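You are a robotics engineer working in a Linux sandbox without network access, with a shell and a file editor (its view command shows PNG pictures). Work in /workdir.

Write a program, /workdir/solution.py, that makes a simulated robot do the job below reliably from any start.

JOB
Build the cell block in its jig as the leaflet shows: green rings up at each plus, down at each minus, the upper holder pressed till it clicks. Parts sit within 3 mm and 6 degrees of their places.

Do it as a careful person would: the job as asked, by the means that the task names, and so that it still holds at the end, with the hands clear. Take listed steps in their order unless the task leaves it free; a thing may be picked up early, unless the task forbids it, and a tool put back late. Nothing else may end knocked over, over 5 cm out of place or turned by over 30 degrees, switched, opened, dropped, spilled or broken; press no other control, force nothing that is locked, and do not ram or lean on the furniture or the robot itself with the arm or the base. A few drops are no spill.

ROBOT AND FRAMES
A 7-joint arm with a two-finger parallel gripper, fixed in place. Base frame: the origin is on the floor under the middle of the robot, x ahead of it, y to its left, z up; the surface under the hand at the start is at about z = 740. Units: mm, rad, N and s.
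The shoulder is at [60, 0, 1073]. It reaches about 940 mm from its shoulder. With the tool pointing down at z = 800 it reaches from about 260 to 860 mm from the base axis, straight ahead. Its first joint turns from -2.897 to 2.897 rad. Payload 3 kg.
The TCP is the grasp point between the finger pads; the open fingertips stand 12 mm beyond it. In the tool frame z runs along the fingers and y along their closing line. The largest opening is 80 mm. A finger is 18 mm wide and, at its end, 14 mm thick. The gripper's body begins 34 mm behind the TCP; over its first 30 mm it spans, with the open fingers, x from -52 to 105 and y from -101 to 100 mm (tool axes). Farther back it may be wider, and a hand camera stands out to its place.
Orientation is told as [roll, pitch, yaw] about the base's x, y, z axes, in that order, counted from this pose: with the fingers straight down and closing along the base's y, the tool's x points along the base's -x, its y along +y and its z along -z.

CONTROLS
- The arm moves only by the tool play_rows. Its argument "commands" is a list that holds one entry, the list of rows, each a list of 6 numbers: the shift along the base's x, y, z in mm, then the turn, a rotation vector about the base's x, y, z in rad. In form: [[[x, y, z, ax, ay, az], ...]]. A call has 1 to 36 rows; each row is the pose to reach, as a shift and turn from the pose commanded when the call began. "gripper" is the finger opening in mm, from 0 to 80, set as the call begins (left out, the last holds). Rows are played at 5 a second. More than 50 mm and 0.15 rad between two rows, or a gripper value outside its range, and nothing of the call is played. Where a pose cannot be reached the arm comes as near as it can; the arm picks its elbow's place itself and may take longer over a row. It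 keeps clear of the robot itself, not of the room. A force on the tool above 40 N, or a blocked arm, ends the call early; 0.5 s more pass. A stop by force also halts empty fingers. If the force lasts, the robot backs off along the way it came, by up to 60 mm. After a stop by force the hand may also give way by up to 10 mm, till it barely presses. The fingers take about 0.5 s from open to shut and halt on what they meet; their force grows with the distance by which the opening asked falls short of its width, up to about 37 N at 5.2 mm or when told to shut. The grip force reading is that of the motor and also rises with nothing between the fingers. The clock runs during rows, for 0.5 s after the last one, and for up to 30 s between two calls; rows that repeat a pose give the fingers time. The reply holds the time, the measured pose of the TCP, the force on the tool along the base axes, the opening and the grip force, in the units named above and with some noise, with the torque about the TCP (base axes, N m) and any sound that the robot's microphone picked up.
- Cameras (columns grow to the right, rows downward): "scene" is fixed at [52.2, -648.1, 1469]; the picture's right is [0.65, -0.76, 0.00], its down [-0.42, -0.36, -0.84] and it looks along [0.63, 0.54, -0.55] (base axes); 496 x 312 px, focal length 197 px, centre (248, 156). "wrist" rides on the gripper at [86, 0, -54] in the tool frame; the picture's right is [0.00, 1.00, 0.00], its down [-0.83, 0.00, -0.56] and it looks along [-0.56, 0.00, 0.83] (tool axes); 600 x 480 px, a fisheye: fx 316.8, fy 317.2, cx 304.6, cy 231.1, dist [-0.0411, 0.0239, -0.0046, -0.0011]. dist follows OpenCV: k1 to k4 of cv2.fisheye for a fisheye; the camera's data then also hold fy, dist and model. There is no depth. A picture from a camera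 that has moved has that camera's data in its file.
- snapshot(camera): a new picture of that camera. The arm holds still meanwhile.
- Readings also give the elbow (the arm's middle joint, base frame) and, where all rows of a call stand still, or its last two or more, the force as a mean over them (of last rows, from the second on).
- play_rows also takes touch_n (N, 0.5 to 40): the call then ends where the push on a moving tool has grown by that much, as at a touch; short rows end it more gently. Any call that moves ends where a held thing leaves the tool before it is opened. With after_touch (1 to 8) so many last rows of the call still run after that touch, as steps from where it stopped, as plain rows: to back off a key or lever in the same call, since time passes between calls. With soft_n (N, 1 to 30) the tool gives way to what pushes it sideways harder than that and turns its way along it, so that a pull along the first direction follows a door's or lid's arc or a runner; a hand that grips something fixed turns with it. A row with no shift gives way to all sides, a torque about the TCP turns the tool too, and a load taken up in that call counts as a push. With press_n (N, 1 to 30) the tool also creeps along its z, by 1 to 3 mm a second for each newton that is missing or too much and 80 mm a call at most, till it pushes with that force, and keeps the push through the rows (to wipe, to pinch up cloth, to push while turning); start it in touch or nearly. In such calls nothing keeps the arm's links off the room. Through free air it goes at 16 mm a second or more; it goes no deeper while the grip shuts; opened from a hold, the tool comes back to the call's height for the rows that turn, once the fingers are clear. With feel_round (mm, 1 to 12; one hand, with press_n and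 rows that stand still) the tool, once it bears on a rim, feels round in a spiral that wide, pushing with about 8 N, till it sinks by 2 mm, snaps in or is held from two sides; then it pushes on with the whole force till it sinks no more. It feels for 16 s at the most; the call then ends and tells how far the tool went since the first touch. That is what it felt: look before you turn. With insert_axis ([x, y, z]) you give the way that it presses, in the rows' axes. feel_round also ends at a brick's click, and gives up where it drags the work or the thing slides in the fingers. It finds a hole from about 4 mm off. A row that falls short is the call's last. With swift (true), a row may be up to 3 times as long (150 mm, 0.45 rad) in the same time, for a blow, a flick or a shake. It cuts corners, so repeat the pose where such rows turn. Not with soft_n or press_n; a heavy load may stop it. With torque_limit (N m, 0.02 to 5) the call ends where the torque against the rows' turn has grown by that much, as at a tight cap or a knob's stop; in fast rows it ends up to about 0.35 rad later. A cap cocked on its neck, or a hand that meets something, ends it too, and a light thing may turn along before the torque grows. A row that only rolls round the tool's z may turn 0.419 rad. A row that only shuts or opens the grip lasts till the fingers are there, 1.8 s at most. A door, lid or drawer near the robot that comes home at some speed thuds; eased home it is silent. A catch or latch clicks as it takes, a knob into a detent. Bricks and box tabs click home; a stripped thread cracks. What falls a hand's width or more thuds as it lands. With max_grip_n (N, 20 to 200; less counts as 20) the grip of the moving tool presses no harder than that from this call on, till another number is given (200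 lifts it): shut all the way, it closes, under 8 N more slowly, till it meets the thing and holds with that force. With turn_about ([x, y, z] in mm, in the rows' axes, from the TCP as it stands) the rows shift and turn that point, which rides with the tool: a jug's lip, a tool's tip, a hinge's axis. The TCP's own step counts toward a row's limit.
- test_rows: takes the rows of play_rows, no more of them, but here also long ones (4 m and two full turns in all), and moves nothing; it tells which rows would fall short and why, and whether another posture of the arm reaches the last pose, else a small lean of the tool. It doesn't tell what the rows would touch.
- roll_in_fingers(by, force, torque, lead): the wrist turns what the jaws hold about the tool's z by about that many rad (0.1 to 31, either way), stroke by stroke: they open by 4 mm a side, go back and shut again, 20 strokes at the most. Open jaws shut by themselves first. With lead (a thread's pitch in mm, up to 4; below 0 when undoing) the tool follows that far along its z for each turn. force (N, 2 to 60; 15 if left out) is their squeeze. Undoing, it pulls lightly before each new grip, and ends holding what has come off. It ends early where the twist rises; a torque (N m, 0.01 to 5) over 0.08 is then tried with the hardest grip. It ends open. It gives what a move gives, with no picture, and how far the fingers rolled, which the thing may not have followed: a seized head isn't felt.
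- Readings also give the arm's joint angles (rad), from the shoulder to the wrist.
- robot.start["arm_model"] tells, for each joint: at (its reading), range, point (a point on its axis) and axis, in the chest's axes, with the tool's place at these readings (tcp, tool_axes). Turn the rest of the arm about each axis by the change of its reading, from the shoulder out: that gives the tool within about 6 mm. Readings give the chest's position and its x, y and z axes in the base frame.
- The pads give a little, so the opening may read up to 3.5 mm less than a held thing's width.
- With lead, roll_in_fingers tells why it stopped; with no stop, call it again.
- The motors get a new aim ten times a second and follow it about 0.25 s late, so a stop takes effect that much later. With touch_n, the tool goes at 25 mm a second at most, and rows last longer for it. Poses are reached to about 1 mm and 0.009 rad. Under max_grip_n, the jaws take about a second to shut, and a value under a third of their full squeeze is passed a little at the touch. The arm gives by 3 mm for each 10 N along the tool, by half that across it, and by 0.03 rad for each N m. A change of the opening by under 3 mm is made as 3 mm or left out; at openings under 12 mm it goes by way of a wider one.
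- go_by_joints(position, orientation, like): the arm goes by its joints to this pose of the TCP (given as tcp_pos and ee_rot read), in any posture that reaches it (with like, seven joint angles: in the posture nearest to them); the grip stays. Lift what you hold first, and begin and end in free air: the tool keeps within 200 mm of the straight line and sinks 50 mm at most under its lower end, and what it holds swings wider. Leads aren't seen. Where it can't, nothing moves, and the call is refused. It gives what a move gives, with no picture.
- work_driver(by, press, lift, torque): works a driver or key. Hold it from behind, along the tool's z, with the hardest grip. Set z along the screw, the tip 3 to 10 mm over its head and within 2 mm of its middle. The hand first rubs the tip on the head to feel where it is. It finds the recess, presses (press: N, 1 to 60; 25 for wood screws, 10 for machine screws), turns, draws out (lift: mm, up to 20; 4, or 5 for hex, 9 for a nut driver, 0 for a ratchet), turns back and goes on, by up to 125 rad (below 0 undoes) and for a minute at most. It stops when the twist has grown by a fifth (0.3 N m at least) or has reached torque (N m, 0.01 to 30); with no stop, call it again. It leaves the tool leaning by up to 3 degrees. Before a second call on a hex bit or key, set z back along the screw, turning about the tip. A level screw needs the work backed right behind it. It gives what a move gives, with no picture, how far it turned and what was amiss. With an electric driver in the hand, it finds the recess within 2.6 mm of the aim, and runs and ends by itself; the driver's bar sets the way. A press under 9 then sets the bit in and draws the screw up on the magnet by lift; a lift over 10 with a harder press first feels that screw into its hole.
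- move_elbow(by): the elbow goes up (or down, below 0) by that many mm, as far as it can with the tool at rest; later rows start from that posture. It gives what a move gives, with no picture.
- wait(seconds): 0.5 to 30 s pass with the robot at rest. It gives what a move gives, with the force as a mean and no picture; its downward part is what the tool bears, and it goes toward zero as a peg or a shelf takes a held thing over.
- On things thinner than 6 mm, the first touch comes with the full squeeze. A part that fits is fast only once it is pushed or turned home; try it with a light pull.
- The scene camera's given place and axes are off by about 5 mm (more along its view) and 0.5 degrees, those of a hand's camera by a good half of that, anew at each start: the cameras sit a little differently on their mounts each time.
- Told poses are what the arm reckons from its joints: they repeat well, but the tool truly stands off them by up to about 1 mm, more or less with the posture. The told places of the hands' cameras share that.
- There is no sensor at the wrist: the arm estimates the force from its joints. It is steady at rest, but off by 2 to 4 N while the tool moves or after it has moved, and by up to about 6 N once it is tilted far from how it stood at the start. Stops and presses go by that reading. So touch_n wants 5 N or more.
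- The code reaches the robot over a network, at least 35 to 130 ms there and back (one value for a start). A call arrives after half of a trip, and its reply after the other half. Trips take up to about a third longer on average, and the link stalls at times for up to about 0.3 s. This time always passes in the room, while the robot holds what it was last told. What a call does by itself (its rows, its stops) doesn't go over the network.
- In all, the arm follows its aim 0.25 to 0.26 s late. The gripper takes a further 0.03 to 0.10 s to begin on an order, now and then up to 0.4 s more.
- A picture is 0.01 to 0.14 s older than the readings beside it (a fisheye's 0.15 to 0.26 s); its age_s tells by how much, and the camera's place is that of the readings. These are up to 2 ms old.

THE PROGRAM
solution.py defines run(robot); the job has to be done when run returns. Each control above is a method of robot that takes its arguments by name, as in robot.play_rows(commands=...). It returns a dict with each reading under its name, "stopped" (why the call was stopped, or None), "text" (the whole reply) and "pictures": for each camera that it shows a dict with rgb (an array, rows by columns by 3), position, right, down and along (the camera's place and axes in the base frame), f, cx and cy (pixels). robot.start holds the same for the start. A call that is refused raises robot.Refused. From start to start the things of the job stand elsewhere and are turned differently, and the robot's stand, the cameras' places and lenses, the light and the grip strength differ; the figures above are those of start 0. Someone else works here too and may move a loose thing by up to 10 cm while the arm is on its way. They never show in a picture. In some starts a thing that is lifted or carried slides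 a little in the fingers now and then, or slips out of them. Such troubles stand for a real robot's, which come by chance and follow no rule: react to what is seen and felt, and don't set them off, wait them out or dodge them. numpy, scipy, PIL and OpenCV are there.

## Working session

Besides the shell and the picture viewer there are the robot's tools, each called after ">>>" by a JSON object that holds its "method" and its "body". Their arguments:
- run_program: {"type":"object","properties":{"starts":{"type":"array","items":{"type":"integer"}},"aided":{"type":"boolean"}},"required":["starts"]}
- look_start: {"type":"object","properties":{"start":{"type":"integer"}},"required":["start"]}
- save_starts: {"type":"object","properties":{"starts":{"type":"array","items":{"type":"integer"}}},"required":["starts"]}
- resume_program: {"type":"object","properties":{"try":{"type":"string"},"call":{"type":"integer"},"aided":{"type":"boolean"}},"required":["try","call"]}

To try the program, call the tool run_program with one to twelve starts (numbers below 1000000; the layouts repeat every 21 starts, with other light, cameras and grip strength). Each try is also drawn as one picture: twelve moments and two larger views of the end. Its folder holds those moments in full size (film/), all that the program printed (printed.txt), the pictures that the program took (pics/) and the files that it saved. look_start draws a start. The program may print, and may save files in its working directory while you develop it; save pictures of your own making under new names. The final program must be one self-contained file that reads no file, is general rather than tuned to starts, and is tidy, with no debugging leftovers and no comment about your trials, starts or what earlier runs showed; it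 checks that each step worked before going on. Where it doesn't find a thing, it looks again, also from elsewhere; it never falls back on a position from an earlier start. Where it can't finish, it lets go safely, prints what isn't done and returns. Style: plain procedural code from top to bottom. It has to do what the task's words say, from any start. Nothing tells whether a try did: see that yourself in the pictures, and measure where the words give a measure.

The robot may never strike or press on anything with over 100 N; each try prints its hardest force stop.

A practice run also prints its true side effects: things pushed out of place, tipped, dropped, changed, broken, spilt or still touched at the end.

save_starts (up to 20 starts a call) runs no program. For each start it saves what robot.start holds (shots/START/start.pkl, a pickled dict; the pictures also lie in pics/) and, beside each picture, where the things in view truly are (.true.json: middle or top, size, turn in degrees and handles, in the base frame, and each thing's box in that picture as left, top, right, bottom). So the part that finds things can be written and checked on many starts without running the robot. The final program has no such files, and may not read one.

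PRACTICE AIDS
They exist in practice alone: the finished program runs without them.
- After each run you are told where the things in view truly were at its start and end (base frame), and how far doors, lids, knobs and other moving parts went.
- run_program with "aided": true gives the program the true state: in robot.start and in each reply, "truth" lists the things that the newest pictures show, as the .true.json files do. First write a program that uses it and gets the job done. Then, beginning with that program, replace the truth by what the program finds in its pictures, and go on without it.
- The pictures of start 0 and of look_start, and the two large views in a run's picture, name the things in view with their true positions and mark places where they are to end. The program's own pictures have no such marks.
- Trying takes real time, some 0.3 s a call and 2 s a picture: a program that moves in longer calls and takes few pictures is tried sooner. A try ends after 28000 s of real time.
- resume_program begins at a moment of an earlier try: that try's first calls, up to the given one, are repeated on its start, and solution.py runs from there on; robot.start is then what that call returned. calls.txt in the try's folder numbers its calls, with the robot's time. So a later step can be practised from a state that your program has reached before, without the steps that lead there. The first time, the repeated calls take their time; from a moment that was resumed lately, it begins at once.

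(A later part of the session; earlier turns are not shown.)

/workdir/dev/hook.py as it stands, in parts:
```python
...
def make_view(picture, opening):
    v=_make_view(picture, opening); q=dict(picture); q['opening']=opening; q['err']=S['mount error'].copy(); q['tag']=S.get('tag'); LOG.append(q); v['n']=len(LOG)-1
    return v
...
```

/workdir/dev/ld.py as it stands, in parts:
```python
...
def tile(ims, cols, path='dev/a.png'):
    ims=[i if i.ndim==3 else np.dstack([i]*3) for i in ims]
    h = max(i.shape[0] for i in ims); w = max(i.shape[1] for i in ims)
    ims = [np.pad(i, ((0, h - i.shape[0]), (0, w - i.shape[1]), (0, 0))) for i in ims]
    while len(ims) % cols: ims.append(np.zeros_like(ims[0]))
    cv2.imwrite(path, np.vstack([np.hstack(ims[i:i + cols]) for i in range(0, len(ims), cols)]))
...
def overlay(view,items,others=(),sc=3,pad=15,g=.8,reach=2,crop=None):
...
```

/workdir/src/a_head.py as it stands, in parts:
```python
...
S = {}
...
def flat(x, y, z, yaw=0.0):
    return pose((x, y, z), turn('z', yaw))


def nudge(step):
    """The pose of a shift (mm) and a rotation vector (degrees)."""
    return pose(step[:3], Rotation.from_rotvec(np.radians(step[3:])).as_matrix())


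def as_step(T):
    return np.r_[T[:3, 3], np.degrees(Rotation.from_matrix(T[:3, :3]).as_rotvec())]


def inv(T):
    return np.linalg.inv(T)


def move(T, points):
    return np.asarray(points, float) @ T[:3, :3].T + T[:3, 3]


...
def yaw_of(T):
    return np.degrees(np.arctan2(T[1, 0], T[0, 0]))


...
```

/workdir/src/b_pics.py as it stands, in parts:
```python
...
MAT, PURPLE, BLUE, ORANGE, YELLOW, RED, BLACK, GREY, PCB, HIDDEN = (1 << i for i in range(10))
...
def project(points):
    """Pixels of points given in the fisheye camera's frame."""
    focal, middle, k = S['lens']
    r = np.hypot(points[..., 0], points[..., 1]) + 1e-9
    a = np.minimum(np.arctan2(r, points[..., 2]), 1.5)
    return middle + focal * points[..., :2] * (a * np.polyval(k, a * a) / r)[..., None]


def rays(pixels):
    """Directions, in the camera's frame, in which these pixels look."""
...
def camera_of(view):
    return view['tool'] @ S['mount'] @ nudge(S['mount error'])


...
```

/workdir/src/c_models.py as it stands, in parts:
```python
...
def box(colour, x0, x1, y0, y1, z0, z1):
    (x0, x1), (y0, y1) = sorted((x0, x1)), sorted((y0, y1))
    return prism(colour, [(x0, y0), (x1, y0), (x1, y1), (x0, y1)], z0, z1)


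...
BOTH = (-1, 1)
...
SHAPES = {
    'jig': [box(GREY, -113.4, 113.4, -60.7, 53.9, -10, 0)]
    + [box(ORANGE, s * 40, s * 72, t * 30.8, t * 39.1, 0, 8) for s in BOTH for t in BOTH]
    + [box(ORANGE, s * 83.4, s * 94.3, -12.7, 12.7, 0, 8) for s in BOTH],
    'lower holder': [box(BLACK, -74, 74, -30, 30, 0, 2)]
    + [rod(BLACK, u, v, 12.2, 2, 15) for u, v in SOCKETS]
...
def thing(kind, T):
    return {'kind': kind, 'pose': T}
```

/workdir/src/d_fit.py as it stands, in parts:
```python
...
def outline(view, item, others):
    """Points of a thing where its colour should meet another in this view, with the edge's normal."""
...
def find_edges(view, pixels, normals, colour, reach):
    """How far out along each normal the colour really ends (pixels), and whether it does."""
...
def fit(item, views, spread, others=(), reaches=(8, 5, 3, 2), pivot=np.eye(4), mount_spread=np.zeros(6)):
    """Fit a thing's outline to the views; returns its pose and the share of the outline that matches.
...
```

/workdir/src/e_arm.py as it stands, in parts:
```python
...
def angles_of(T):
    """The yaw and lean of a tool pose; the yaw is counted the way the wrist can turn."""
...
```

>>> {"method": "run_program", "body": {"starts": [0,2,6,13,15,16], "aided": true}}

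```text
start 0: the program ran to its end; ended at 58 s after 26 calls; force stops 0; side effects: none; picture: runs/009_start0/film.png
truly, at the start (base frame, mm): black lower holder middle [749.0, 282.0, 776.0], turned 16.0 degrees; green sensing board middle [703.0, 608.0, 781.0], turned -15.0 degrees; banded cell middle [726.0, -148.0, 781.0], turned 20.0 degrees; banded cell middle [644.0, -8.0, 775.0], turned 143.0 degrees; banded cell middle [726.0, -194.0, 781.0], turned 114.0 degrees; banded cell middle [680.0, -194.0, 781.0], turned 67.0 degrees; banded cell middle [833.0, 10.0, 775.0], turned -86.0 degrees; banded cell middle [572.0, 315.0, 775.0], turned -113.0 degrees; banded cell middle [680.0, -102.0, 781.0], turned -121.0 degrees; banded cell middle [789.0, 387.0, 781.0], turned -152.0 degrees; banded cell middle [776.0, 431.0, 781.0], turned 114.0 degrees; banded cell middle [654.0, 520.0, 775.0], turned -4.0 degrees; banded cell middle [732.0, 418.0, 781.0], turned 67.0 degrees; banded cell middle [763.0, 475.0, 781.0], turned 20.0 degrees; tabbed nickel plate middle [602.0, -401.0, 750.0], turned -99.0 degrees; tabbed nickel plate middle [547.0, -166.0, 750.0], turned 130.0 degrees
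truly, at the end (base frame, mm): black lower holder middle [749.0, 282.0, 776.0], turned 16.0 degrees; green sensing board middle [703.0, 608.0, 781.0], turned -15.0 degrees; banded cell middle [726.0, -148.0, 781.0], turned 20.0 degrees; banded cell middle [644.0, -8.0, 775.0], turned 143.0 degrees; banded cell middle [726.0, -194.0, 781.0], turned 114.0 degrees; banded cell middle [680.0, -194.0, 781.0], turned 67.0 degrees; banded cell middle [833.0, 10.0, 775.0], turned -86.0 degrees; banded cell middle [572.0, 315.0, 775.0], turned -113.0 degrees; banded cell middle [680.0, -102.0, 781.0], turned -121.0 degrees; banded cell middle [789.0, 387.0, 781.0], turned -152.0 degrees; banded cell middle [776.0, 431.0, 781.0], turned 114.0 degrees; banded cell middle [654.0, 520.0, 775.0], turned -4.0 degrees; banded cell middle [732.0, 418.0, 781.0], turned 67.0 degrees; banded cell middle [763.0, 475.0, 781.0], turned 20.0 degrees; tabbed nickel plate middle [602.0, -401.0, 750.0], turned -99.0 degrees; tabbed nickel plate middle [547.0, -166.0, 750.0], turned 130.0 degrees
[595.85 150.58 749.74  -0.2    0.19 -89.89] [ 1.74 -1.15 -0.95  0.09  0.33 -0.02] 58.1 91.61431431770325

start 2: the program ran to its end; ended at 58 s after 26 calls; force stops 0; side effects: none; picture: runs/009_start2/film.png
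truly, at the start (base frame, mm): black lower holder middle [742.0, 299.0, 776.0], turned -94.0 degrees; green sensing board middle [705.0, 633.0, 781.0], turned -20.0 degrees; banded cell middle [843.0, -115.0, 775.0], turned 11.0 degrees; banded cell middle [687.0, -78.0, 781.0], turned -46.0 degrees; banded cell middle [716.0, -136.0, 781.0], turned 95.0 degrees; banded cell middle [672.0, -122.0, 781.0], turned 48.0 degrees; banded cell middle [835.0, -4.0, 775.0], turned -128.0 degrees; banded cell middle [614.0, 395.0, 775.0], turned -128.0 degrees; banded cell middle [702.0, -35.0, 781.0], turned -140.0 degrees; banded cell middle [723.0, 440.0, 781.0], turned 165.0 degrees; banded cell middle [744.0, 482.0, 781.0], turned 71.0 degrees; banded cell middle [524.0, 450.0, 775.0], turned 76.0 degrees; banded cell middle [703.0, 502.0, 781.0], turned 24.0 degrees; banded cell middle [764.0, 523.0, 781.0], turned -23.0 degrees; tabbed nickel plate middle [506.0, -279.0, 750.0], turned 73.0 degrees; tabbed nickel plate middle [504.0, -140.0, 750.0], turned -86.0 degrees
truly, at the end (base frame, mm): black lower holder middle [742.0, 299.0, 776.0], turned -94.0 degrees; green sensing board middle [705.0, 633.0, 781.0], turned -20.0 degrees; banded cell middle [843.0, -115.0, 775.0], turned 11.0 degrees; banded cell middle [687.0, -78.0, 781.0], turned -46.0 degrees; banded cell middle [716.0, -136.0, 781.0], turned 95.0 degrees; banded cell middle [672.0, -122.0, 781.0], turned 48.0 degrees; banded cell middle [835.0, -4.0, 775.0], turned -128.0 degrees; banded cell middle [614.0, 395.0, 775.0], turned -128.0 degrees; banded cell middle [702.0, -35.0, 781.0], turned -140.0 degrees; banded cell middle [723.0, 440.0, 781.0], turned 165.0 degrees; banded cell middle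 [744.0, 482.0, 781.0], turned 71.0 degrees; banded cell middle [524.0, 450.0, 775.0], turned 76.0 degrees; banded cell middle [703.0, 502.0, 781.0], turned 24.0 degrees; banded cell middle [764.0, 523.0, 781.0], turned -23.0 degrees; tabbed nickel plate middle [506.0, -279.0, 750.0], turned 73.0 degrees; tabbed nickel plate middle [504.0, -140.0, 750.0], turned -86.0 degrees
[595.16 201.77 749.87   0.04   0.02 -89.76] [-0.34  0.05 -0.17 -0.46  0.32 -0.27] 58.1 92.76542019844055

start 6: the program ran to its end; ended at 60 s after 26 calls; force stops 0; side effects: none; picture: runs/009_start6/film.png
truly, at the start (base frame, mm): black lower holder middle [833.0, 221.0, 776.0], turned 7.0 degrees; green sensing board middle [620.0, 547.0, 781.0], turned -18.0 degrees; banded cell middle [828.0, -166.0, 775.0], turned 46.0 degrees; banded cell middle [700.0, -233.0, 781.0], turned -61.0 degrees; banded cell middle [712.0, -297.0, 781.0], turned 80.0 degrees; banded cell middle [674.0, -271.0, 781.0], turned 33.0 degrees; banded cell middle [820.0, -114.0, 775.0], turned -169.0 degrees; banded cell middle [551.0, 290.0, 775.0], turned 8.0 degrees; banded cell middle [725.0, -195.0, 781.0], turned -155.0 degrees; banded cell middle [763.0, 346.0, 781.0], turned -166.0 degrees; banded cell middle [761.0, 392.0, 781.0], turned 100.0 degrees; banded cell middle [584.0, 457.0, 775.0], turned -31.0 degrees; banded cell middle [715.0, 390.0, 781.0], turned 53.0 degrees; banded cell middle [759.0, 438.0, 781.0], turned 6.0 degrees; tabbed nickel plate middle [903.0, -196.0, 750.0], turned -33.0 degrees; tabbed nickel plate middle [822.0, -383.0, 750.0], turned -62.0 degrees
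truly, at the end (base frame, mm): black lower holder middle [833.0, 221.0, 776.0], turned 7.0 degrees; green sensing board middle [620.0, 547.0, 781.0], turned -18.0 degrees; banded cell middle [828.0, -166.0, 775.0], turned 46.0 degrees; banded cell middle [700.0, -233.0, 781.0], turned -61.0 degrees; banded cell middle [712.0, -297.0, 781.0], turned 80.0 degrees; banded cell middle [674.0, -271.0, 781.0], turned 33.0 degrees; banded cell middle [820.0, -114.0, 775.0], turned -169.0 degrees; banded cell middle [551.0, 290.0, 775.0], turned 8.0 degrees; banded cell middle [725.0, -195.0, 781.0], turned -155.0 degrees; banded cell middle [763.0, 346.0, 781.0], turned -166.0 degrees; banded cell middle [761.0, 392.0, 781.0], turned 100.0 degrees; banded cell middle [584.0, 457.0, 775.0], turned -31.0 degrees; banded cell middle [715.0, 390.0, 781.0], turned 53.0 degrees; banded cell middle [759.0, 438.0, 781.0], turned 6.0 degrees; tabbed nickel plate middle [673.0, -428.0, 750.0], turned -105.0 degrees; blue upper holder middle [808.0, 50.0, 748.0], turned -80.0 degrees
[646.22  99.61 749.94  -0.04   0.07 -90.14] [ 3.64 -2.14 -2.6  -0.01 -0.14  0.02] 59.4 93.12323212623596

start 13: the program ran to its end; ended at 58 s after 26 calls; force stops 0; side effects: none; picture: runs/009_start13/film.png
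truly, at the start (base frame, mm): black lower holder middle [753.0, 192.0, 776.0], turned 137.0 degrees; green sensing board middle [582.0, 568.0, 781.0], turned -15.0 degrees; banded cell middle [833.0, -191.0, 775.0], turned 150.0 degrees; banded cell middle [669.0, -203.0, 781.0], turned -24.0 degrees; banded cell middle [717.0, -247.0, 781.0], turned 117.0 degrees; banded cell middle [671.0, -249.0, 781.0], turned 70.0 degrees; banded cell middle [763.0, -141.0, 775.0], turned -11.0 degrees; banded cell middle [637.0, 318.0, 775.0], turned 84.0 degrees; banded cell middle [667.0, -157.0, 781.0], turned -118.0 degrees; banded cell middle [738.0, 332.0, 781.0], turned -170.0 degrees; banded cell middle [811.0, 392.0, 775.0], turned 56.0 degrees; banded cell middle [655.0, 474.0, 750.0], turned 47.0 degrees; banded cell middle [694.0, 380.0, 781.0], turned 49.0 degrees; banded cell middle [742.0, 424.0, 781.0], turned 2.0 degrees; tabbed nickel plate middle [813.0, 22.0, 750.0], turned -73.0 degrees; tabbed nickel plate middle [575.0, -274.0, 750.0], turned 110.0 degrees
truly, at the end (base frame, mm): black lower holder middle [753.0, 192.0, 776.0], turned 137.0 degrees; green sensing board middle [582.0, 568.0, 781.0], turned -15.0 degrees; banded cell middle [833.0, -191.0, 775.0], turned 150.0 degrees; banded cell middle [669.0, -203.0, 781.0], turned -24.0 degrees; banded cell middle [717.0, -247.0, 781.0], turned 117.0 degrees; banded cell middle [671.0, -249.0, 781.0], turned 70.0 degrees; banded cell middle [763.0, -141.0, 775.0], turned -11.0 degrees; banded cell middle [637.0, 318.0, 775.0], turned 84.0 degrees; banded cell middle [667.0, -157.0, 781.0], turned -118.0 degrees; banded cell middle [738.0, 332.0, 781.0], turned -170.0 degrees; banded cell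 middle [811.0, 392.0, 775.0], turned 56.0 degrees; banded cell middle [655.0, 474.0, 750.0], turned 47.0 degrees; banded cell middle [694.0, 380.0, 781.0], turned 49.0 degrees; banded cell middle [742.0, 424.0, 781.0], turned 2.0 degrees; tabbed nickel plate middle [813.0, 22.0, 750.0], turned -73.0 degrees; tabbed nickel plate middle [575.0, -274.0, 750.0], turned 110.0 degrees
[595.16 100.4  751.08  -0.3    0.22 -89.8 ] [ 1.55 -0.94  3.2  -0.36  0.5  -0.29] 58.0 76.35254383087158

start 15: the program ran to its end; ended at 58 s after 26 calls; force stops 0; side effects: none; picture: runs/009_start15/film.png
truly, at the start (base frame, mm): black lower holder middle [728.0, -335.0, 776.0], turned 87.0 degrees; green sensing board middle [852.0, 22.0, 781.0], turned -76.0 degrees; banded cell middle [496.0, -630.0, 775.0], turned -149.0 degrees; banded cell middle [292.0, -501.0, 775.0], turned 42.0 degrees; banded cell middle [421.0, -604.0, 781.0], turned 71.0 degrees; banded cell middle [387.0, -573.0, 781.0], turned 24.0 degrees; banded cell middle [574.0, -507.0, 775.0], turned -107.0 degrees; banded cell middle [689.0, -184.0, 775.0], turned -79.0 degrees; banded cell middle [449.0, -505.0, 781.0], turned -164.0 degrees; banded cell middle [837.0, -258.0, 781.0], turned 147.0 degrees; banded cell middle [870.0, -226.0, 781.0], turned 53.0 degrees; banded cell middle [752.0, -57.0, 775.0], turned -156.0 degrees; banded cell middle [838.0, -193.0, 781.0], turned 6.0 degrees; banded cell middle [903.0, -193.0, 781.0], turned -41.0 degrees; tabbed nickel plate middle [372.0, -399.0, 750.0], turned 20.0 degrees; tabbed nickel plate middle [231.0, -579.0, 750.0], turned -36.0 degrees
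truly, at the end (base frame, mm): black lower holder middle [728.0, -335.0, 776.0], turned 87.0 degrees; green sensing board middle [852.0, 22.0, 781.0], turned -76.0 degrees; banded cell middle [496.0, -630.0, 775.0], turned -149.0 degrees; banded cell middle [292.0, -501.0, 775.0], turned 42.0 degrees; banded cell middle [421.0, -604.0, 781.0], turned 71.0 degrees; banded cell middle [387.0, -573.0, 781.0], turned 24.0 degrees; banded cell middle [574.0, -507.0, 775.0], turned -107.0 degrees; banded cell middle [689.0, -184.0, 775.0], turned -79.0 degrees; banded cell middle [449.0, -505.0, 781.0], turned -164.0 degrees; banded cell middle [837.0, -258.0, 781.0], turned 147.0 degrees; banded cell middle [870.0, -226.0, 781.0], turned 53.0 degrees; banded cell middle [752.0, -57.0, 775.0], turned -156.0 degrees; banded cell middle [838.0, -193.0, 781.0], turned 6.0 degrees; banded cell middle [903.0, -193.0, 781.0], turned -41.0 degrees; tabbed nickel plate middle [372.0, -399.0, 750.0], turned 20.0 degrees; tabbed nickel plate middle [231.0, -579.0, 750.0], turned -36.0 degrees
[ 561.68 -279.96  750.52   -0.2     0.19 -134.85] [-0.45 -0.53  0.99 -0.18  0.45  0.2 ] 58.1 93.05876159667969

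start 16: the program ran to its end; ended at 59 s after 26 calls; force stops 0; side effects: none; picture: runs/009_start16/film.png
truly, at the start (base frame, mm): black lower holder middle [729.0, 205.0, 776.0], turned 70.0 degrees; green sensing board middle [719.0, 525.0, 781.0], turned 3.0 degrees; banded cell middle [846.0, -150.0, 775.0], turned -70.0 degrees; banded cell middle [540.0, -213.0, 775.0], turned 101.0 degrees; banded cell middle [711.0, -264.0, 781.0], turned 116.0 degrees; banded cell middle [665.0, -266.0, 781.0], turned 69.0 degrees; banded cell middle [779.0, -136.0, 775.0], turned 82.0 degrees; banded cell middle [623.0, 267.0, 775.0], turned 136.0 degrees; banded cell middle [662.0, -174.0, 781.0], turned -119.0 degrees; banded cell middle [739.0, 339.0, 781.0], turned -160.0 degrees; banded cell middle [807.0, 439.0, 775.0], turned 57.0 degrees; banded cell middle [553.0, 378.0, 775.0], turned -70.0 degrees; banded cell middle [688.0, 379.0, 781.0], turned 59.0 degrees; banded cell middle [727.0, 430.0, 781.0], turned 12.0 degrees; tabbed nickel plate middle [651.0, -400.0, 750.0], turned -165.0 degrees; tabbed nickel plate middle [912.0, -197.0, 750.0], turned 85.0 degrees
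truly, at the end (base frame, mm): black lower holder middle [729.0, 205.0, 776.0], turned 70.0 degrees; green sensing board middle [719.0, 525.0, 781.0], turned 3.0 degrees; banded cell middle [846.0, -150.0, 775.0], turned -70.0 degrees; banded cell middle [540.0, -213.0, 775.0], turned 101.0 degrees; banded cell middle [711.0, -264.0, 781.0], turned 116.0 degrees; banded cell middle [665.0, -266.0, 781.0], turned 69.0 degrees; banded cell middle [779.0, -136.0, 775.0], turned 82.0 degrees; banded cell middle [623.0, 267.0, 775.0], turned 136.0 degrees; banded cell middle [662.0, -174.0, 781.0], turned -119.0 degrees; banded cell middle [739.0, 339.0, 781.0], turned -160.0 degrees; banded cell middle [807.0, 439.0, 775.0], turned 57.0 degrees; banded cell middle [553.0, 378.0, 775.0], turned -70.0 degrees; banded cell middle [688.0, 379.0, 781.0], turned 59.0 degrees; banded cell middle [727.0, 430.0, 781.0], turned 12.0 degrees; tabbed nickel plate middle [651.0, -400.0, 750.0], turned -165.0 degrees; tabbed nickel plate middle [912.0, -197.0, 750.0], turned 85.0 degrees
[595.35 100.26 750.83  -0.4    0.28 -90.01] [ 0.77 -3.05  1.29 -0.47  0.06 -0.19] 59.2 82.91699957847595
```

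```bash
cd /workdir; cat >> dev/ld.py <<'E'
def load(run):
    D=pickle.load(open(glob.glob(f'runs/{run}/log.pkl')[0],'rb')); S['lens']=D['lens']; S['mount']=D['mount']; S['mount error']=D['err']
    S['rays']=rays(np.dstack(np.meshgrid(np.arange(600),np.arange(480))).astype(float))
    return D
def views_of(D,idx=None):
    return [make_view(D['pics'][i],D['pics'][i]['opening']) for i in (range(len(D['pics'])) if idx is None else idx)]
def desc(T):
    z=T[:3,2]; return f'[{T[0,3]:.2f} {T[1,3]:.2f} {T[2,3]:.2f} yaw {yaw_of(T):.2f} tilt {np.degrees(z[0]):.2f} {np.degrees(z[1]):.2f}]'
E
cat > dev/t4.py <<'E'
exec(open('/workdir/dev/ld.py').read())
for s in (2,16,13):
    D=load(f'009_start{s}'); V=views_of(D,range(6)); jig=D['jig']; print(s,desc(jig['pose']))
    for v in V:
        T,sh=fit(jig,[v],[3,3,0,0,0,2],reaches=(3,2)); T2,_=fit(jig,[v],[3,3,3,0,0,2],reaches=(3,2)); print('  ',as_step(inv(jig['pose'])@T)[[0,1,5]],as_step(inv(jig['pose'])@T2)[[0,1,2,5]],round(sh,2))
tile([overlay(v,[jig],sc=3) for v in V[1:5]],2)
E
python dev/t4.py
```

```text
2 [595.16 201.77 749.87 yaw -89.76 tilt -0.02 -0.04]
   [0.12 0.59 0.09] [ 1.45 -1.59  2.69 -0.02] 0.7
   [-0.52 -0.03 -0.04] [-0.66 -0.07  0.39 -0.02] 0.95
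   [ 0.1  -0.28 -0.05] [ 0.1  -0.64  0.57 -0.08] 0.84
   [ 0.04  0.62 -0.02] [ 0.03  0.69 -0.38 -0.02] 0.9
   [ 0.36 -0.08  0.02] [ 0.56 -0.08  0.57  0.02] 0.92
   [-0.   -0.05  0.03] [0.02 0.02 0.27 0.03] 0.96
16 [595.35 100.26 750.83 yaw -90.01 tilt 0.44 0.07]
   [ 0.4  -0.35  0.23] [ 1.   -1.21  1.01  0.16] 0.83
   [-0.36 -0.11 -0.05] [-0.49 -0.13  0.41 -0.05] 0.91
   [-0.01 -0.31  0.02] [ 0.05 -0.76  0.56  0.01] 0.69
   [0.03 0.49 0.05] [-0.01  0.56 -0.39  0.05] 0.93
   [ 0.49 -0.04 -0.01] [ 0.9  -0.04  0.96 -0.01] 0.89
   [0.09 0.   0.04] [0.1  0.05 0.19 0.03] 0.94
13 [595.16 100.40 751.08 yaw -89.80 tilt 0.33 0.05]
   [-1.21 -1.31  0.12] [ 0.78 -2.53  1.69  0.05] 0.85
   [-0.38 -0.08  0.  ] [-0.51 -0.1   0.3   0.01] 0.92
   [ 0.09  0.13 -0.02] [ 0.09  0.13 -0.   -0.02] 0.88
   [0.05 0.24 0.05] [-0.01  0.3  -0.39  0.05] 0.92
   [ 0.26 -0.09 -0.04] [ 0.6  -0.09  0.64 -0.04] 0.91
   [0.03 0.02 0.02] [0.04 0.04 0.09 0.02] 0.96
```

View /workdir/dev/a.png

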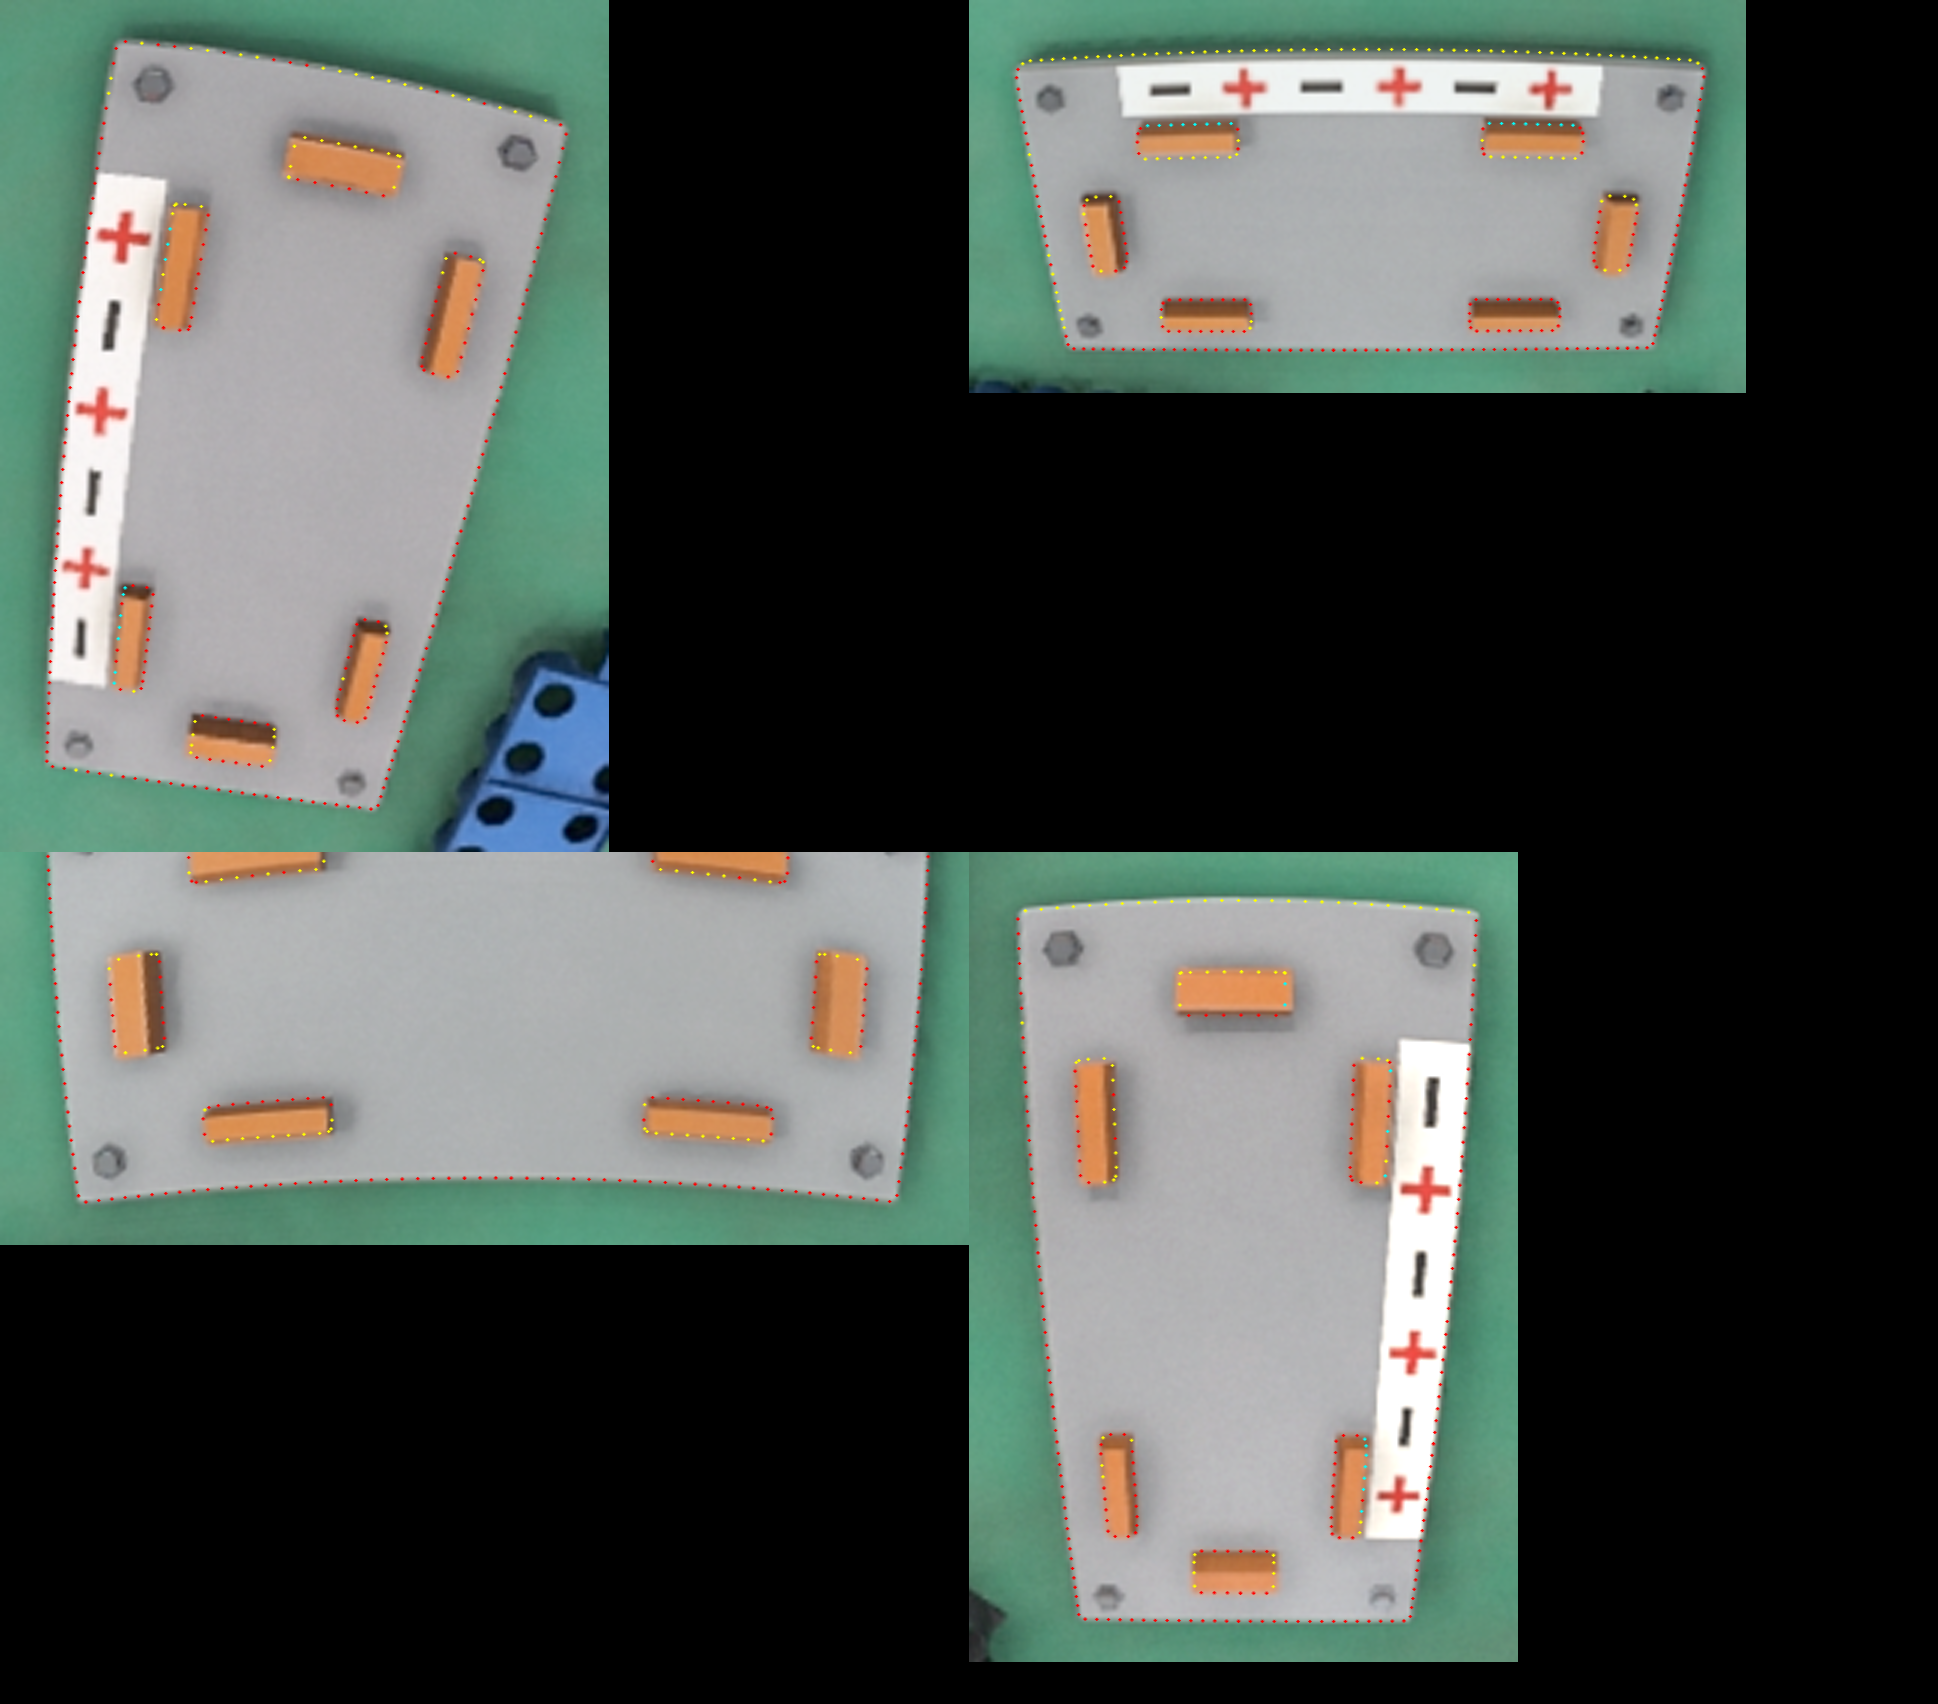

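```bash
cd /workdir; cat > dev/bundle.py <<'E'
from scipy.spatial import cKDTree
import scipy.sparse as sp
def bundle(kind, build, dims, free, groups, reaches=(3,2,2), lens=(), mount=True, sel=None, verbose=True):
    """groups: list of dict(D=log, items=[dict(pose, views, spread, others)]). dims shared."""
    dims=dict(dims)
    for g in groups: g.setdefault('lens',np.zeros(6)); g.setdefault('err',g['D']['err'].copy())
    def use(g,err=None,l=None):
        l=g['lens'] if l is None else l
        f,m,k=g['D']['lens']; k=k.copy(); k[-2]+=l[3]*.01; k[-3]+=l[5]*.01
        S['lens']=(f*(1+l[0]*.01)*np.array([1,1+l[4]*.01]),m+l[1:3],k); S['mount']=g['D']['mount']; S['mount error']=g['err'] if err is None else err
    def pts(d): return np.vstack([p['edges'] for p in build(d)])
    for reach in reaches:
        SHAPES[kind]=build(dims); E0=pts(dims); P0=E0[:,0]; tree=cKDTree(P0)
        part=np.concatenate([np.full(len(p['edges']),i) for i,p in enumerate(SHAPES[kind])])
        dP={}
        for k in free:
            for h in (1e-3,-1e-3):
                Q=pts({**dims,k:dims[k]+h})[:,0]
                if Q.shape==P0.shape: dP[k]=(Q-P0)/h; break
            else: raise Exception(k)
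        rows=[];ne=len(free); cols=ne; prior=[1/3.**2]*ne; x0=[0]*ne; info=[]
        for g in groups:
            g['c']=cols; cols+=12; prior+=list(1/np.array([3,3,3,.7,.7,.7])**2 if mount else [1e9]*6)+[1/3.**2 if i in lens else 1e9 for i in range(6)]
            x0+=list(g['err'] if mount else np.zeros(6))+list(g['lens'])
            for it in g['items']:
                it['c']=cols; cols+=6; prior+=list(1/np.maximum(it['spread'],1e-5)**2); x0+=list(as_step(inv(it.setdefault('p0',it['pose']))@it['pose']))
        Js=[];es=[]
        for gi,g in enumerate(groups):
            for it in g['items']:
                for vi,v in enumerate(it['views']):
                    use(g); P,px,n,c=outline(v,thing(kind,it['pose']),it.get('others',[]))
                    if not len(P): continue
                    out,ok=find_edges(v,px,n,c,reach); idx=tree.query(P)[1]
                    if sel: ok&=sel(E0[idx],part[idx])
                    P,tg,n,idx=P[ok],(px+out[:,None]*n)[ok],n[ok],idx[ok]
                    def er(P=P,T=it['pose']): return ((project(move(inv(camera_of(v))@T,P))-tg)*n).sum(1)
                    e=er(); J=np.zeros((len(e),cols))
                    for j,k in enumerate(free): J[:,j]=(er(P+.01*dP[k][idx])-e)/.01
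                    for j in range(6):
                        d=np.eye(6)[j]*.01
                        use(g); J[:,it['c']+j]=(er(T=it['pose']@nudge(d))-e)/.01
                        use(g,err=g['err']+d); J[:,g['c']+j]=(er()-e)/.01
                        use(g,l=g['lens']+d); J[:,g['c']+6+j]=(er()-e)/.01
                    Js.append(sp.csr_matrix(J)); es.append(e); info.append(np.c_[np.full(len(e),gi),np.full(len(e),vi),part[idx],E0[idx,3,2],tg])
        J=sp.vstack(Js); e=np.concatenate(es); prior=np.array(prior); x0=np.array(x0,float); dx=np.zeros(cols)
        for _ in range(8):
            r=e+J@dx; w=.2/.3**2/(1+(r/(.2*reach))**2)
            dx=-np.linalg.solve((J.T@J.multiply(w[:,None])).toarray()+np.diag(prior),J.T@(w*e)+prior*x0)
        for j,k in enumerate(free): dims[k]+=dx[j]
        for g in groups:
            g['err']=g['err']+dx[g['c']:g['c']+6]; g['lens']=g['lens']+dx[g['c']+6:g['c']+12]
            for it in g['items']: it['pose']=it['pose']@nudge(dx[it['c']:it['c']+6])
    r=e+J@dx; SHAPES[kind]=build(dims)
    if verbose: print('n',len(r),'mad',np.median(abs(r)).round(3),{k:round(float(dims[k]),2) for k in free})
    return dims,r,np.vstack(info),use
E
cat > dev/t5.py <<'E'
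exec(open('/workdir/dev/ld.py').read()); exec(open('/workdir/dev/bundle.py').read())
def build(q):
    return ([box(GREY,-q['hl'],q['hl'],q['v0'],q['v1'],-q['t'],0)]
    +[box(ORANGE,s*q['b0'],s*q['b1'],t*q['bi'],t*q['bo'],0,q['h']) for s in BOTH for t in BOTH]
    +[box(ORANGE,s*q['ei'],s*q['eo'],-q['ew'],q['ew'],0,q['he']) for s in BOTH])
dims=dict(hl=113.4,v0=-60.7,v1=53.9,t=10.01,b0=40,b1=72.1,bi=30.8,bo=39.1,h=8.01,he=8.01,ei=83.4,eo=94.3,ew=12.7)
G=[]
for s in (0,2,6,13,15,16):
    D=load(f'009_start{s}'); V=views_of(D,range(1,6)); T=D['jig']['pose']
    G.append(dict(D=D,items=[dict(pose=flat(*T[:2,3],750,yaw_of(T)),views=V,spread=[5,5,2,.3,.3,2])]))
sel=lambda E,part:(part>0)|(E[:,3,2]>.5)
for lens in ((),(0,),(0,1,2,3,4)):
    d,r,I,use=bundle('jig',build,dims,[k for k in dims if k not in('t',)],G,lens=lens,sel=sel); dims=d
    print(' plate mad',np.median(abs(r[I[:,2]==0])).round(3))
    for g in G: print('  ',desc(g['items'][0]['pose']),g['err'],g['lens'])
E
python dev/t5.py
```

```text
n 7778 mad 0.183 {'hl': 114.87, 'v0': -61.33, 'v1': 54.76, 'b0': 40.32, 'b1': 72.56, 'bi': 31.01, 'bo': 40.48, 'h': 7.32, 'he': 7.83, 'ei': 84.19, 'eo': 95.53, 'ew': 14.11}
 plate mad 0.144
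   [595.63 150.58 748.75 yaw -89.90 tilt -0.05 0.01] [ 1.47  0.16 -3.    0.28  0.37  0.  ] [-0.  0.  0. -0.  0. -0.]
   [594.97 201.78 748.99 yaw -89.78 tilt -0.15 -0.05] [-0.36  2.21 -1.96 -0.13  0.32 -0.28] [-0. -0. -0.  0.  0.  0.]
   [645.91 99.71 748.48 yaw -90.12 tilt -0.30 0.06] [ 3.36 -0.74 -4.06  0.24 -0.09  0.05] [-0.  0. -0.  0.  0.  0.]
   [594.81 100.41 750.35 yaw -89.81 tilt -0.13 0.07] [ 1.08  1.23  1.4  -0.05  0.59 -0.26] [-0. -0.  0.  0.  0.  0.]
   [561.55 -279.81 749.57 yaw -134.85 tilt 0.03 0.12] [-0.49  0.56 -1.26 -0.03  0.46  0.18] [-0.  0. -0. -0.  0. -0.]
   [595.03 100.16 750.09 yaw -90.01 tilt 0.04 0.01] [ 0.44 -0.86 -0.49 -0.14  0.12 -0.18] [-0.  0. -0.  0.  0.  0.]
n 7775 mad 0.181 {'hl': 114.92, 'v0': -61.32, 'v1': 54.76, 'b0': 40.32, 'b1': 72.57, 'bi': 31.01, 'bo': 40.51, 'h': 7.27, 'he': 7.82, 'ei': 84.21, 'eo': 95.55, 'ew': 14.12}
 plate mad 0.142
   [595.62 150.57 749.24 yaw -89.90 tilt -0.06 -0.00] [ 1.5   0.42 -1.55  0.28  0.37  0.  ] [-0.64  0.    0.   -0.   -0.   -0.  ]
   [594.96 201.78 749.62 yaw -89.78 tilt -0.17 -0.05] [-0.36  2.51  0.28 -0.13  0.32 -0.28] [-0.95 -0.   -0.    0.    0.    0.  ]
   [645.91 99.72 748.60 yaw -90.13 tilt -0.29 0.05] [ 3.36 -0.64 -3.53  0.25 -0.09  0.05] [-0.23  0.   -0.    0.    0.    0.  ]
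   [594.80 100.42 750.61 yaw -89.81 tilt -0.14 0.07] [ 1.1   1.39  2.25 -0.05  0.59 -0.26] [-0.38 -0.    0.    0.    0.    0.  ]
   [561.54 -279.81 749.74 yaw -134.85 tilt 0.02 0.12] [-0.48  0.69 -0.72 -0.02  0.46  0.18] [-0.25  0.   -0.   -0.    0.   -0.  ]
   [595.02 100.15 750.61 yaw -90.01 tilt 0.03 0.01] [ 0.48 -0.6   1.05 -0.14  0.11 -0.19] [-0.69  0.   -0.    0.    0.    0.  ]
n 7781 mad 0.173 {'hl': 114.82, 'v0': -61.32, 'v1': 54.71, 'b0': 40.27, 'b1': 72.52, 'bi': 30.98, 'bo': 40.41, 'h': 7.42, 'he': 7.61, 'ei': 84.14, 'eo': 95.55, 'ew': 14.1}
 plate mad 0.138
   [595.63 150.59 749.08 yaw -89.91 tilt -0.11 0.01] [ 1.58 -1.48 -3.13 -0.17  0.42  0.01] [-0.02  0.39  0.79 -0.78  0.43  0.  ]
   [594.98 201.81 749.31 yaw -89.76 tilt -0.18 -0.05] [-0.54  2.44 -0.2   0.07  0.05 -0.34] [-0.75 -1.72 -0.96  0.48 -0.05 -0.  ]
   [645.92 99.71 748.41 yaw -90.13 tilt -0.34 0.05] [ 3.46 -2.52 -5.6   0.03 -0.05  0.05] [ 0.48  0.33 -0.46 -0.46  0.4   0.  ]
   [594.82 100.45 750.30 yaw -89.79 tilt -0.15 0.08] [ 0.97  0.34  0.67 -0.51  0.33 -0.32] [ 0.19 -1.58  1.71 -0.23  0.33 -0.  ]
   [561.55 -279.81 749.66 yaw -134.87 tilt -0.04 0.19] [-0.36 -2.19 -2.88 -0.41  0.55  0.19] [ 0.55  0.65 -0.54 -1.1   0.59  0.  ]
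   [595.03 100.17 750.39 yaw -90.01 tilt -0.03 0.02] [ 0.53 -2.67 -0.94 -0.23  0.14 -0.18] [ 0.02  0.21 -1.36 -0.44  0.4  -0.  ]
```

```bash
cd /workdir; cat > dev/t6.py <<'E'
exec(open('/workdir/dev/ld.py').read()); exec(open('/workdir/dev/bundle.py').read())
def build(q):
    return ([box(GREY,-q['hl'],q['hl'],q['v0'],q['v1'],-q['t'],0)]
    +[box(ORANGE,s*q['b0'],s*q['b1'],t*q['bi'],t*q['bo'],0,q['h']) for s in BOTH for t in BOTH]
    +[box(ORANGE,s*q['ei'],s*q['eo'],-q['ew'],q['ew'],0,q['he']) for s in BOTH])
dims={'hl': 114.87, 'v0': -61.33, 'v1': 54.76, 'b0': 40.32, 'b1': 72.56, 'bi': 31.01, 'bo': 40.48, 'h': 7.32, 'he': 7.83, 'ei': 84.19, 'eo': 95.53, 'ew': 14.11,'t':10.01}
D=load('009_start0'); V=views_of(D,range(1,6)); L=pickle.load(open('dev/v5.pkl','rb')); V5=[make_view(p,80) for t,p in L if t=='jig']
print([ (np.round(v['tool'][:3,3]).tolist(),np.round(angles_of(v['tool'])).tolist()) for v in V5])
sel=lambda E,part:(part>0)|(E[:,3,2]>.5)
for name,vs in (('new',V),('v5',V5),('both',V+V5)):
    G=[dict(D=D,items=[dict(pose=flat(595.6,150.5,749.5,-89.9),views=vs,spread=[5,5,2,.3,.3,2])])]
    d,r,I,use=bundle('jig',build,dims,[k for k in dims if k not in('t',)],G,sel=sel,reaches=(4,3,2,2))
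    print(name,' plate mad',np.median(abs(r[I[:,2]==0])).round(3),desc(G[0]['items'][0]['pose']),G[0]['err'])
use(G[0]); jig=thing('jig',G[0]['items'][0]['pose'])
for v in vs:
    T,sh=fit(jig,[v],[3,3,3,0,0,2],reaches=(3,2)); print('  ',as_step(inv(jig['pose'])@T)[[0,1,2,5]],round(sh,2))
tile([overlay(v,[jig],sc=3) for v in (V5[2],V5[8])],1)
E
python dev/t6.py
```

```text
[([603.0, 140.0, 900.0], [0.0, -0.0, -0.0]), ([642.0, 140.0, 894.0], [0.0, 0.0, 15.0]), ([551.0, 140.0, 891.0], [-0.0, 0.0, -20.0]), ([602.0, 142.0, 900.0], [60.0, 0.0, -0.0]), ([600.0, 143.0, 900.0], [110.0, 0.0, -0.0]), ([602.0, 138.0, 900.0], [-60.0, -0.0, -0.0]), ([600.0, 138.0, 900.0], [-100.0, -0.0, -0.0]), ([592.0, 94.0, 845.0], [-100.0, 15.0, -3.0]), ([648.0, 140.0, 844.0], [-0.0, -0.0, 15.0])]
n 1295 mad 0.181 {'hl': 115.08, 'v0': -61.58, 'v1': 54.81, 'b0': 40.33, 'b1': 72.72, 'bi': 31.08, 'bo': 40.49, 'h': 7.15, 'he': 7.84, 'ei': 84.37, 'eo': 95.7, 'ew': 14.13}
new  plate mad 0.146 [595.67 150.58 748.31 yaw -89.89 tilt -0.13 0.00] [ 1.49  0.31 -3.03  0.33  0.37 -0.  ]
n 2319 mad 0.194 {'hl': 113.93, 'v0': -60.85, 'v1': 54.39, 'b0': 39.9, 'b1': 72.22, 'bi': 30.79, 'bo': 39.88, 'h': 7.22, 'he': 7.29, 'ei': 83.54, 'eo': 95.08, 'ew': 13.99}
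v5  plate mad 0.175 [595.61 150.30 748.70 yaw -89.57 tilt 0.00 0.01] [ 1.52 -1.31 -1.44  0.11  0.46 -0.34]
n 3657 mad 0.217 {'hl': 114.59, 'v0': -61.24, 'v1': 54.66, 'b0': 40.15, 'b1': 72.55, 'bi': 30.95, 'bo': 40.18, 'h': 7.18, 'he': 7.59, 'ei': 84.01, 'eo': 95.45, 'ew': 14.07}
both  plate mad 0.185 [595.67 150.45 748.62 yaw -89.87 tilt -0.02 0.02] [ 1.81 -1.07 -2.48  0.11  0.33 -0.06]
   [-0.22 -0.11  0.16 -0.04] 0.94
   [-0.16 -0.18  0.15  0.14] 0.82
   [-0.14  0.25 -0.48  0.1 ] 0.95
   [ 0.23 -0.14  0.54  0.01] 0.94
   [-0.18  0.15 -0.25  0.04] 0.96
   [0.09 0.02 0.01 0.07] 0.77
   [ 0.13  0.02 -0.18  0.04] 0.95
   [-0.19  0.47 -0.1  -0.14] 0.68
   [ 0.34  0.   -0.12 -0.05] 0.92
   [0.27 0.04 0.34 0.03] 0.95
   [ 0.27 -0.01 -0.38  0.01] 0.91
   [0.09 0.08 0.07 0.02] 0.99
   [ 0.06 -0.02  0.25 -0.04] 0.98
   [-0.09  0.01  0.07 -0.02] 0.97
```

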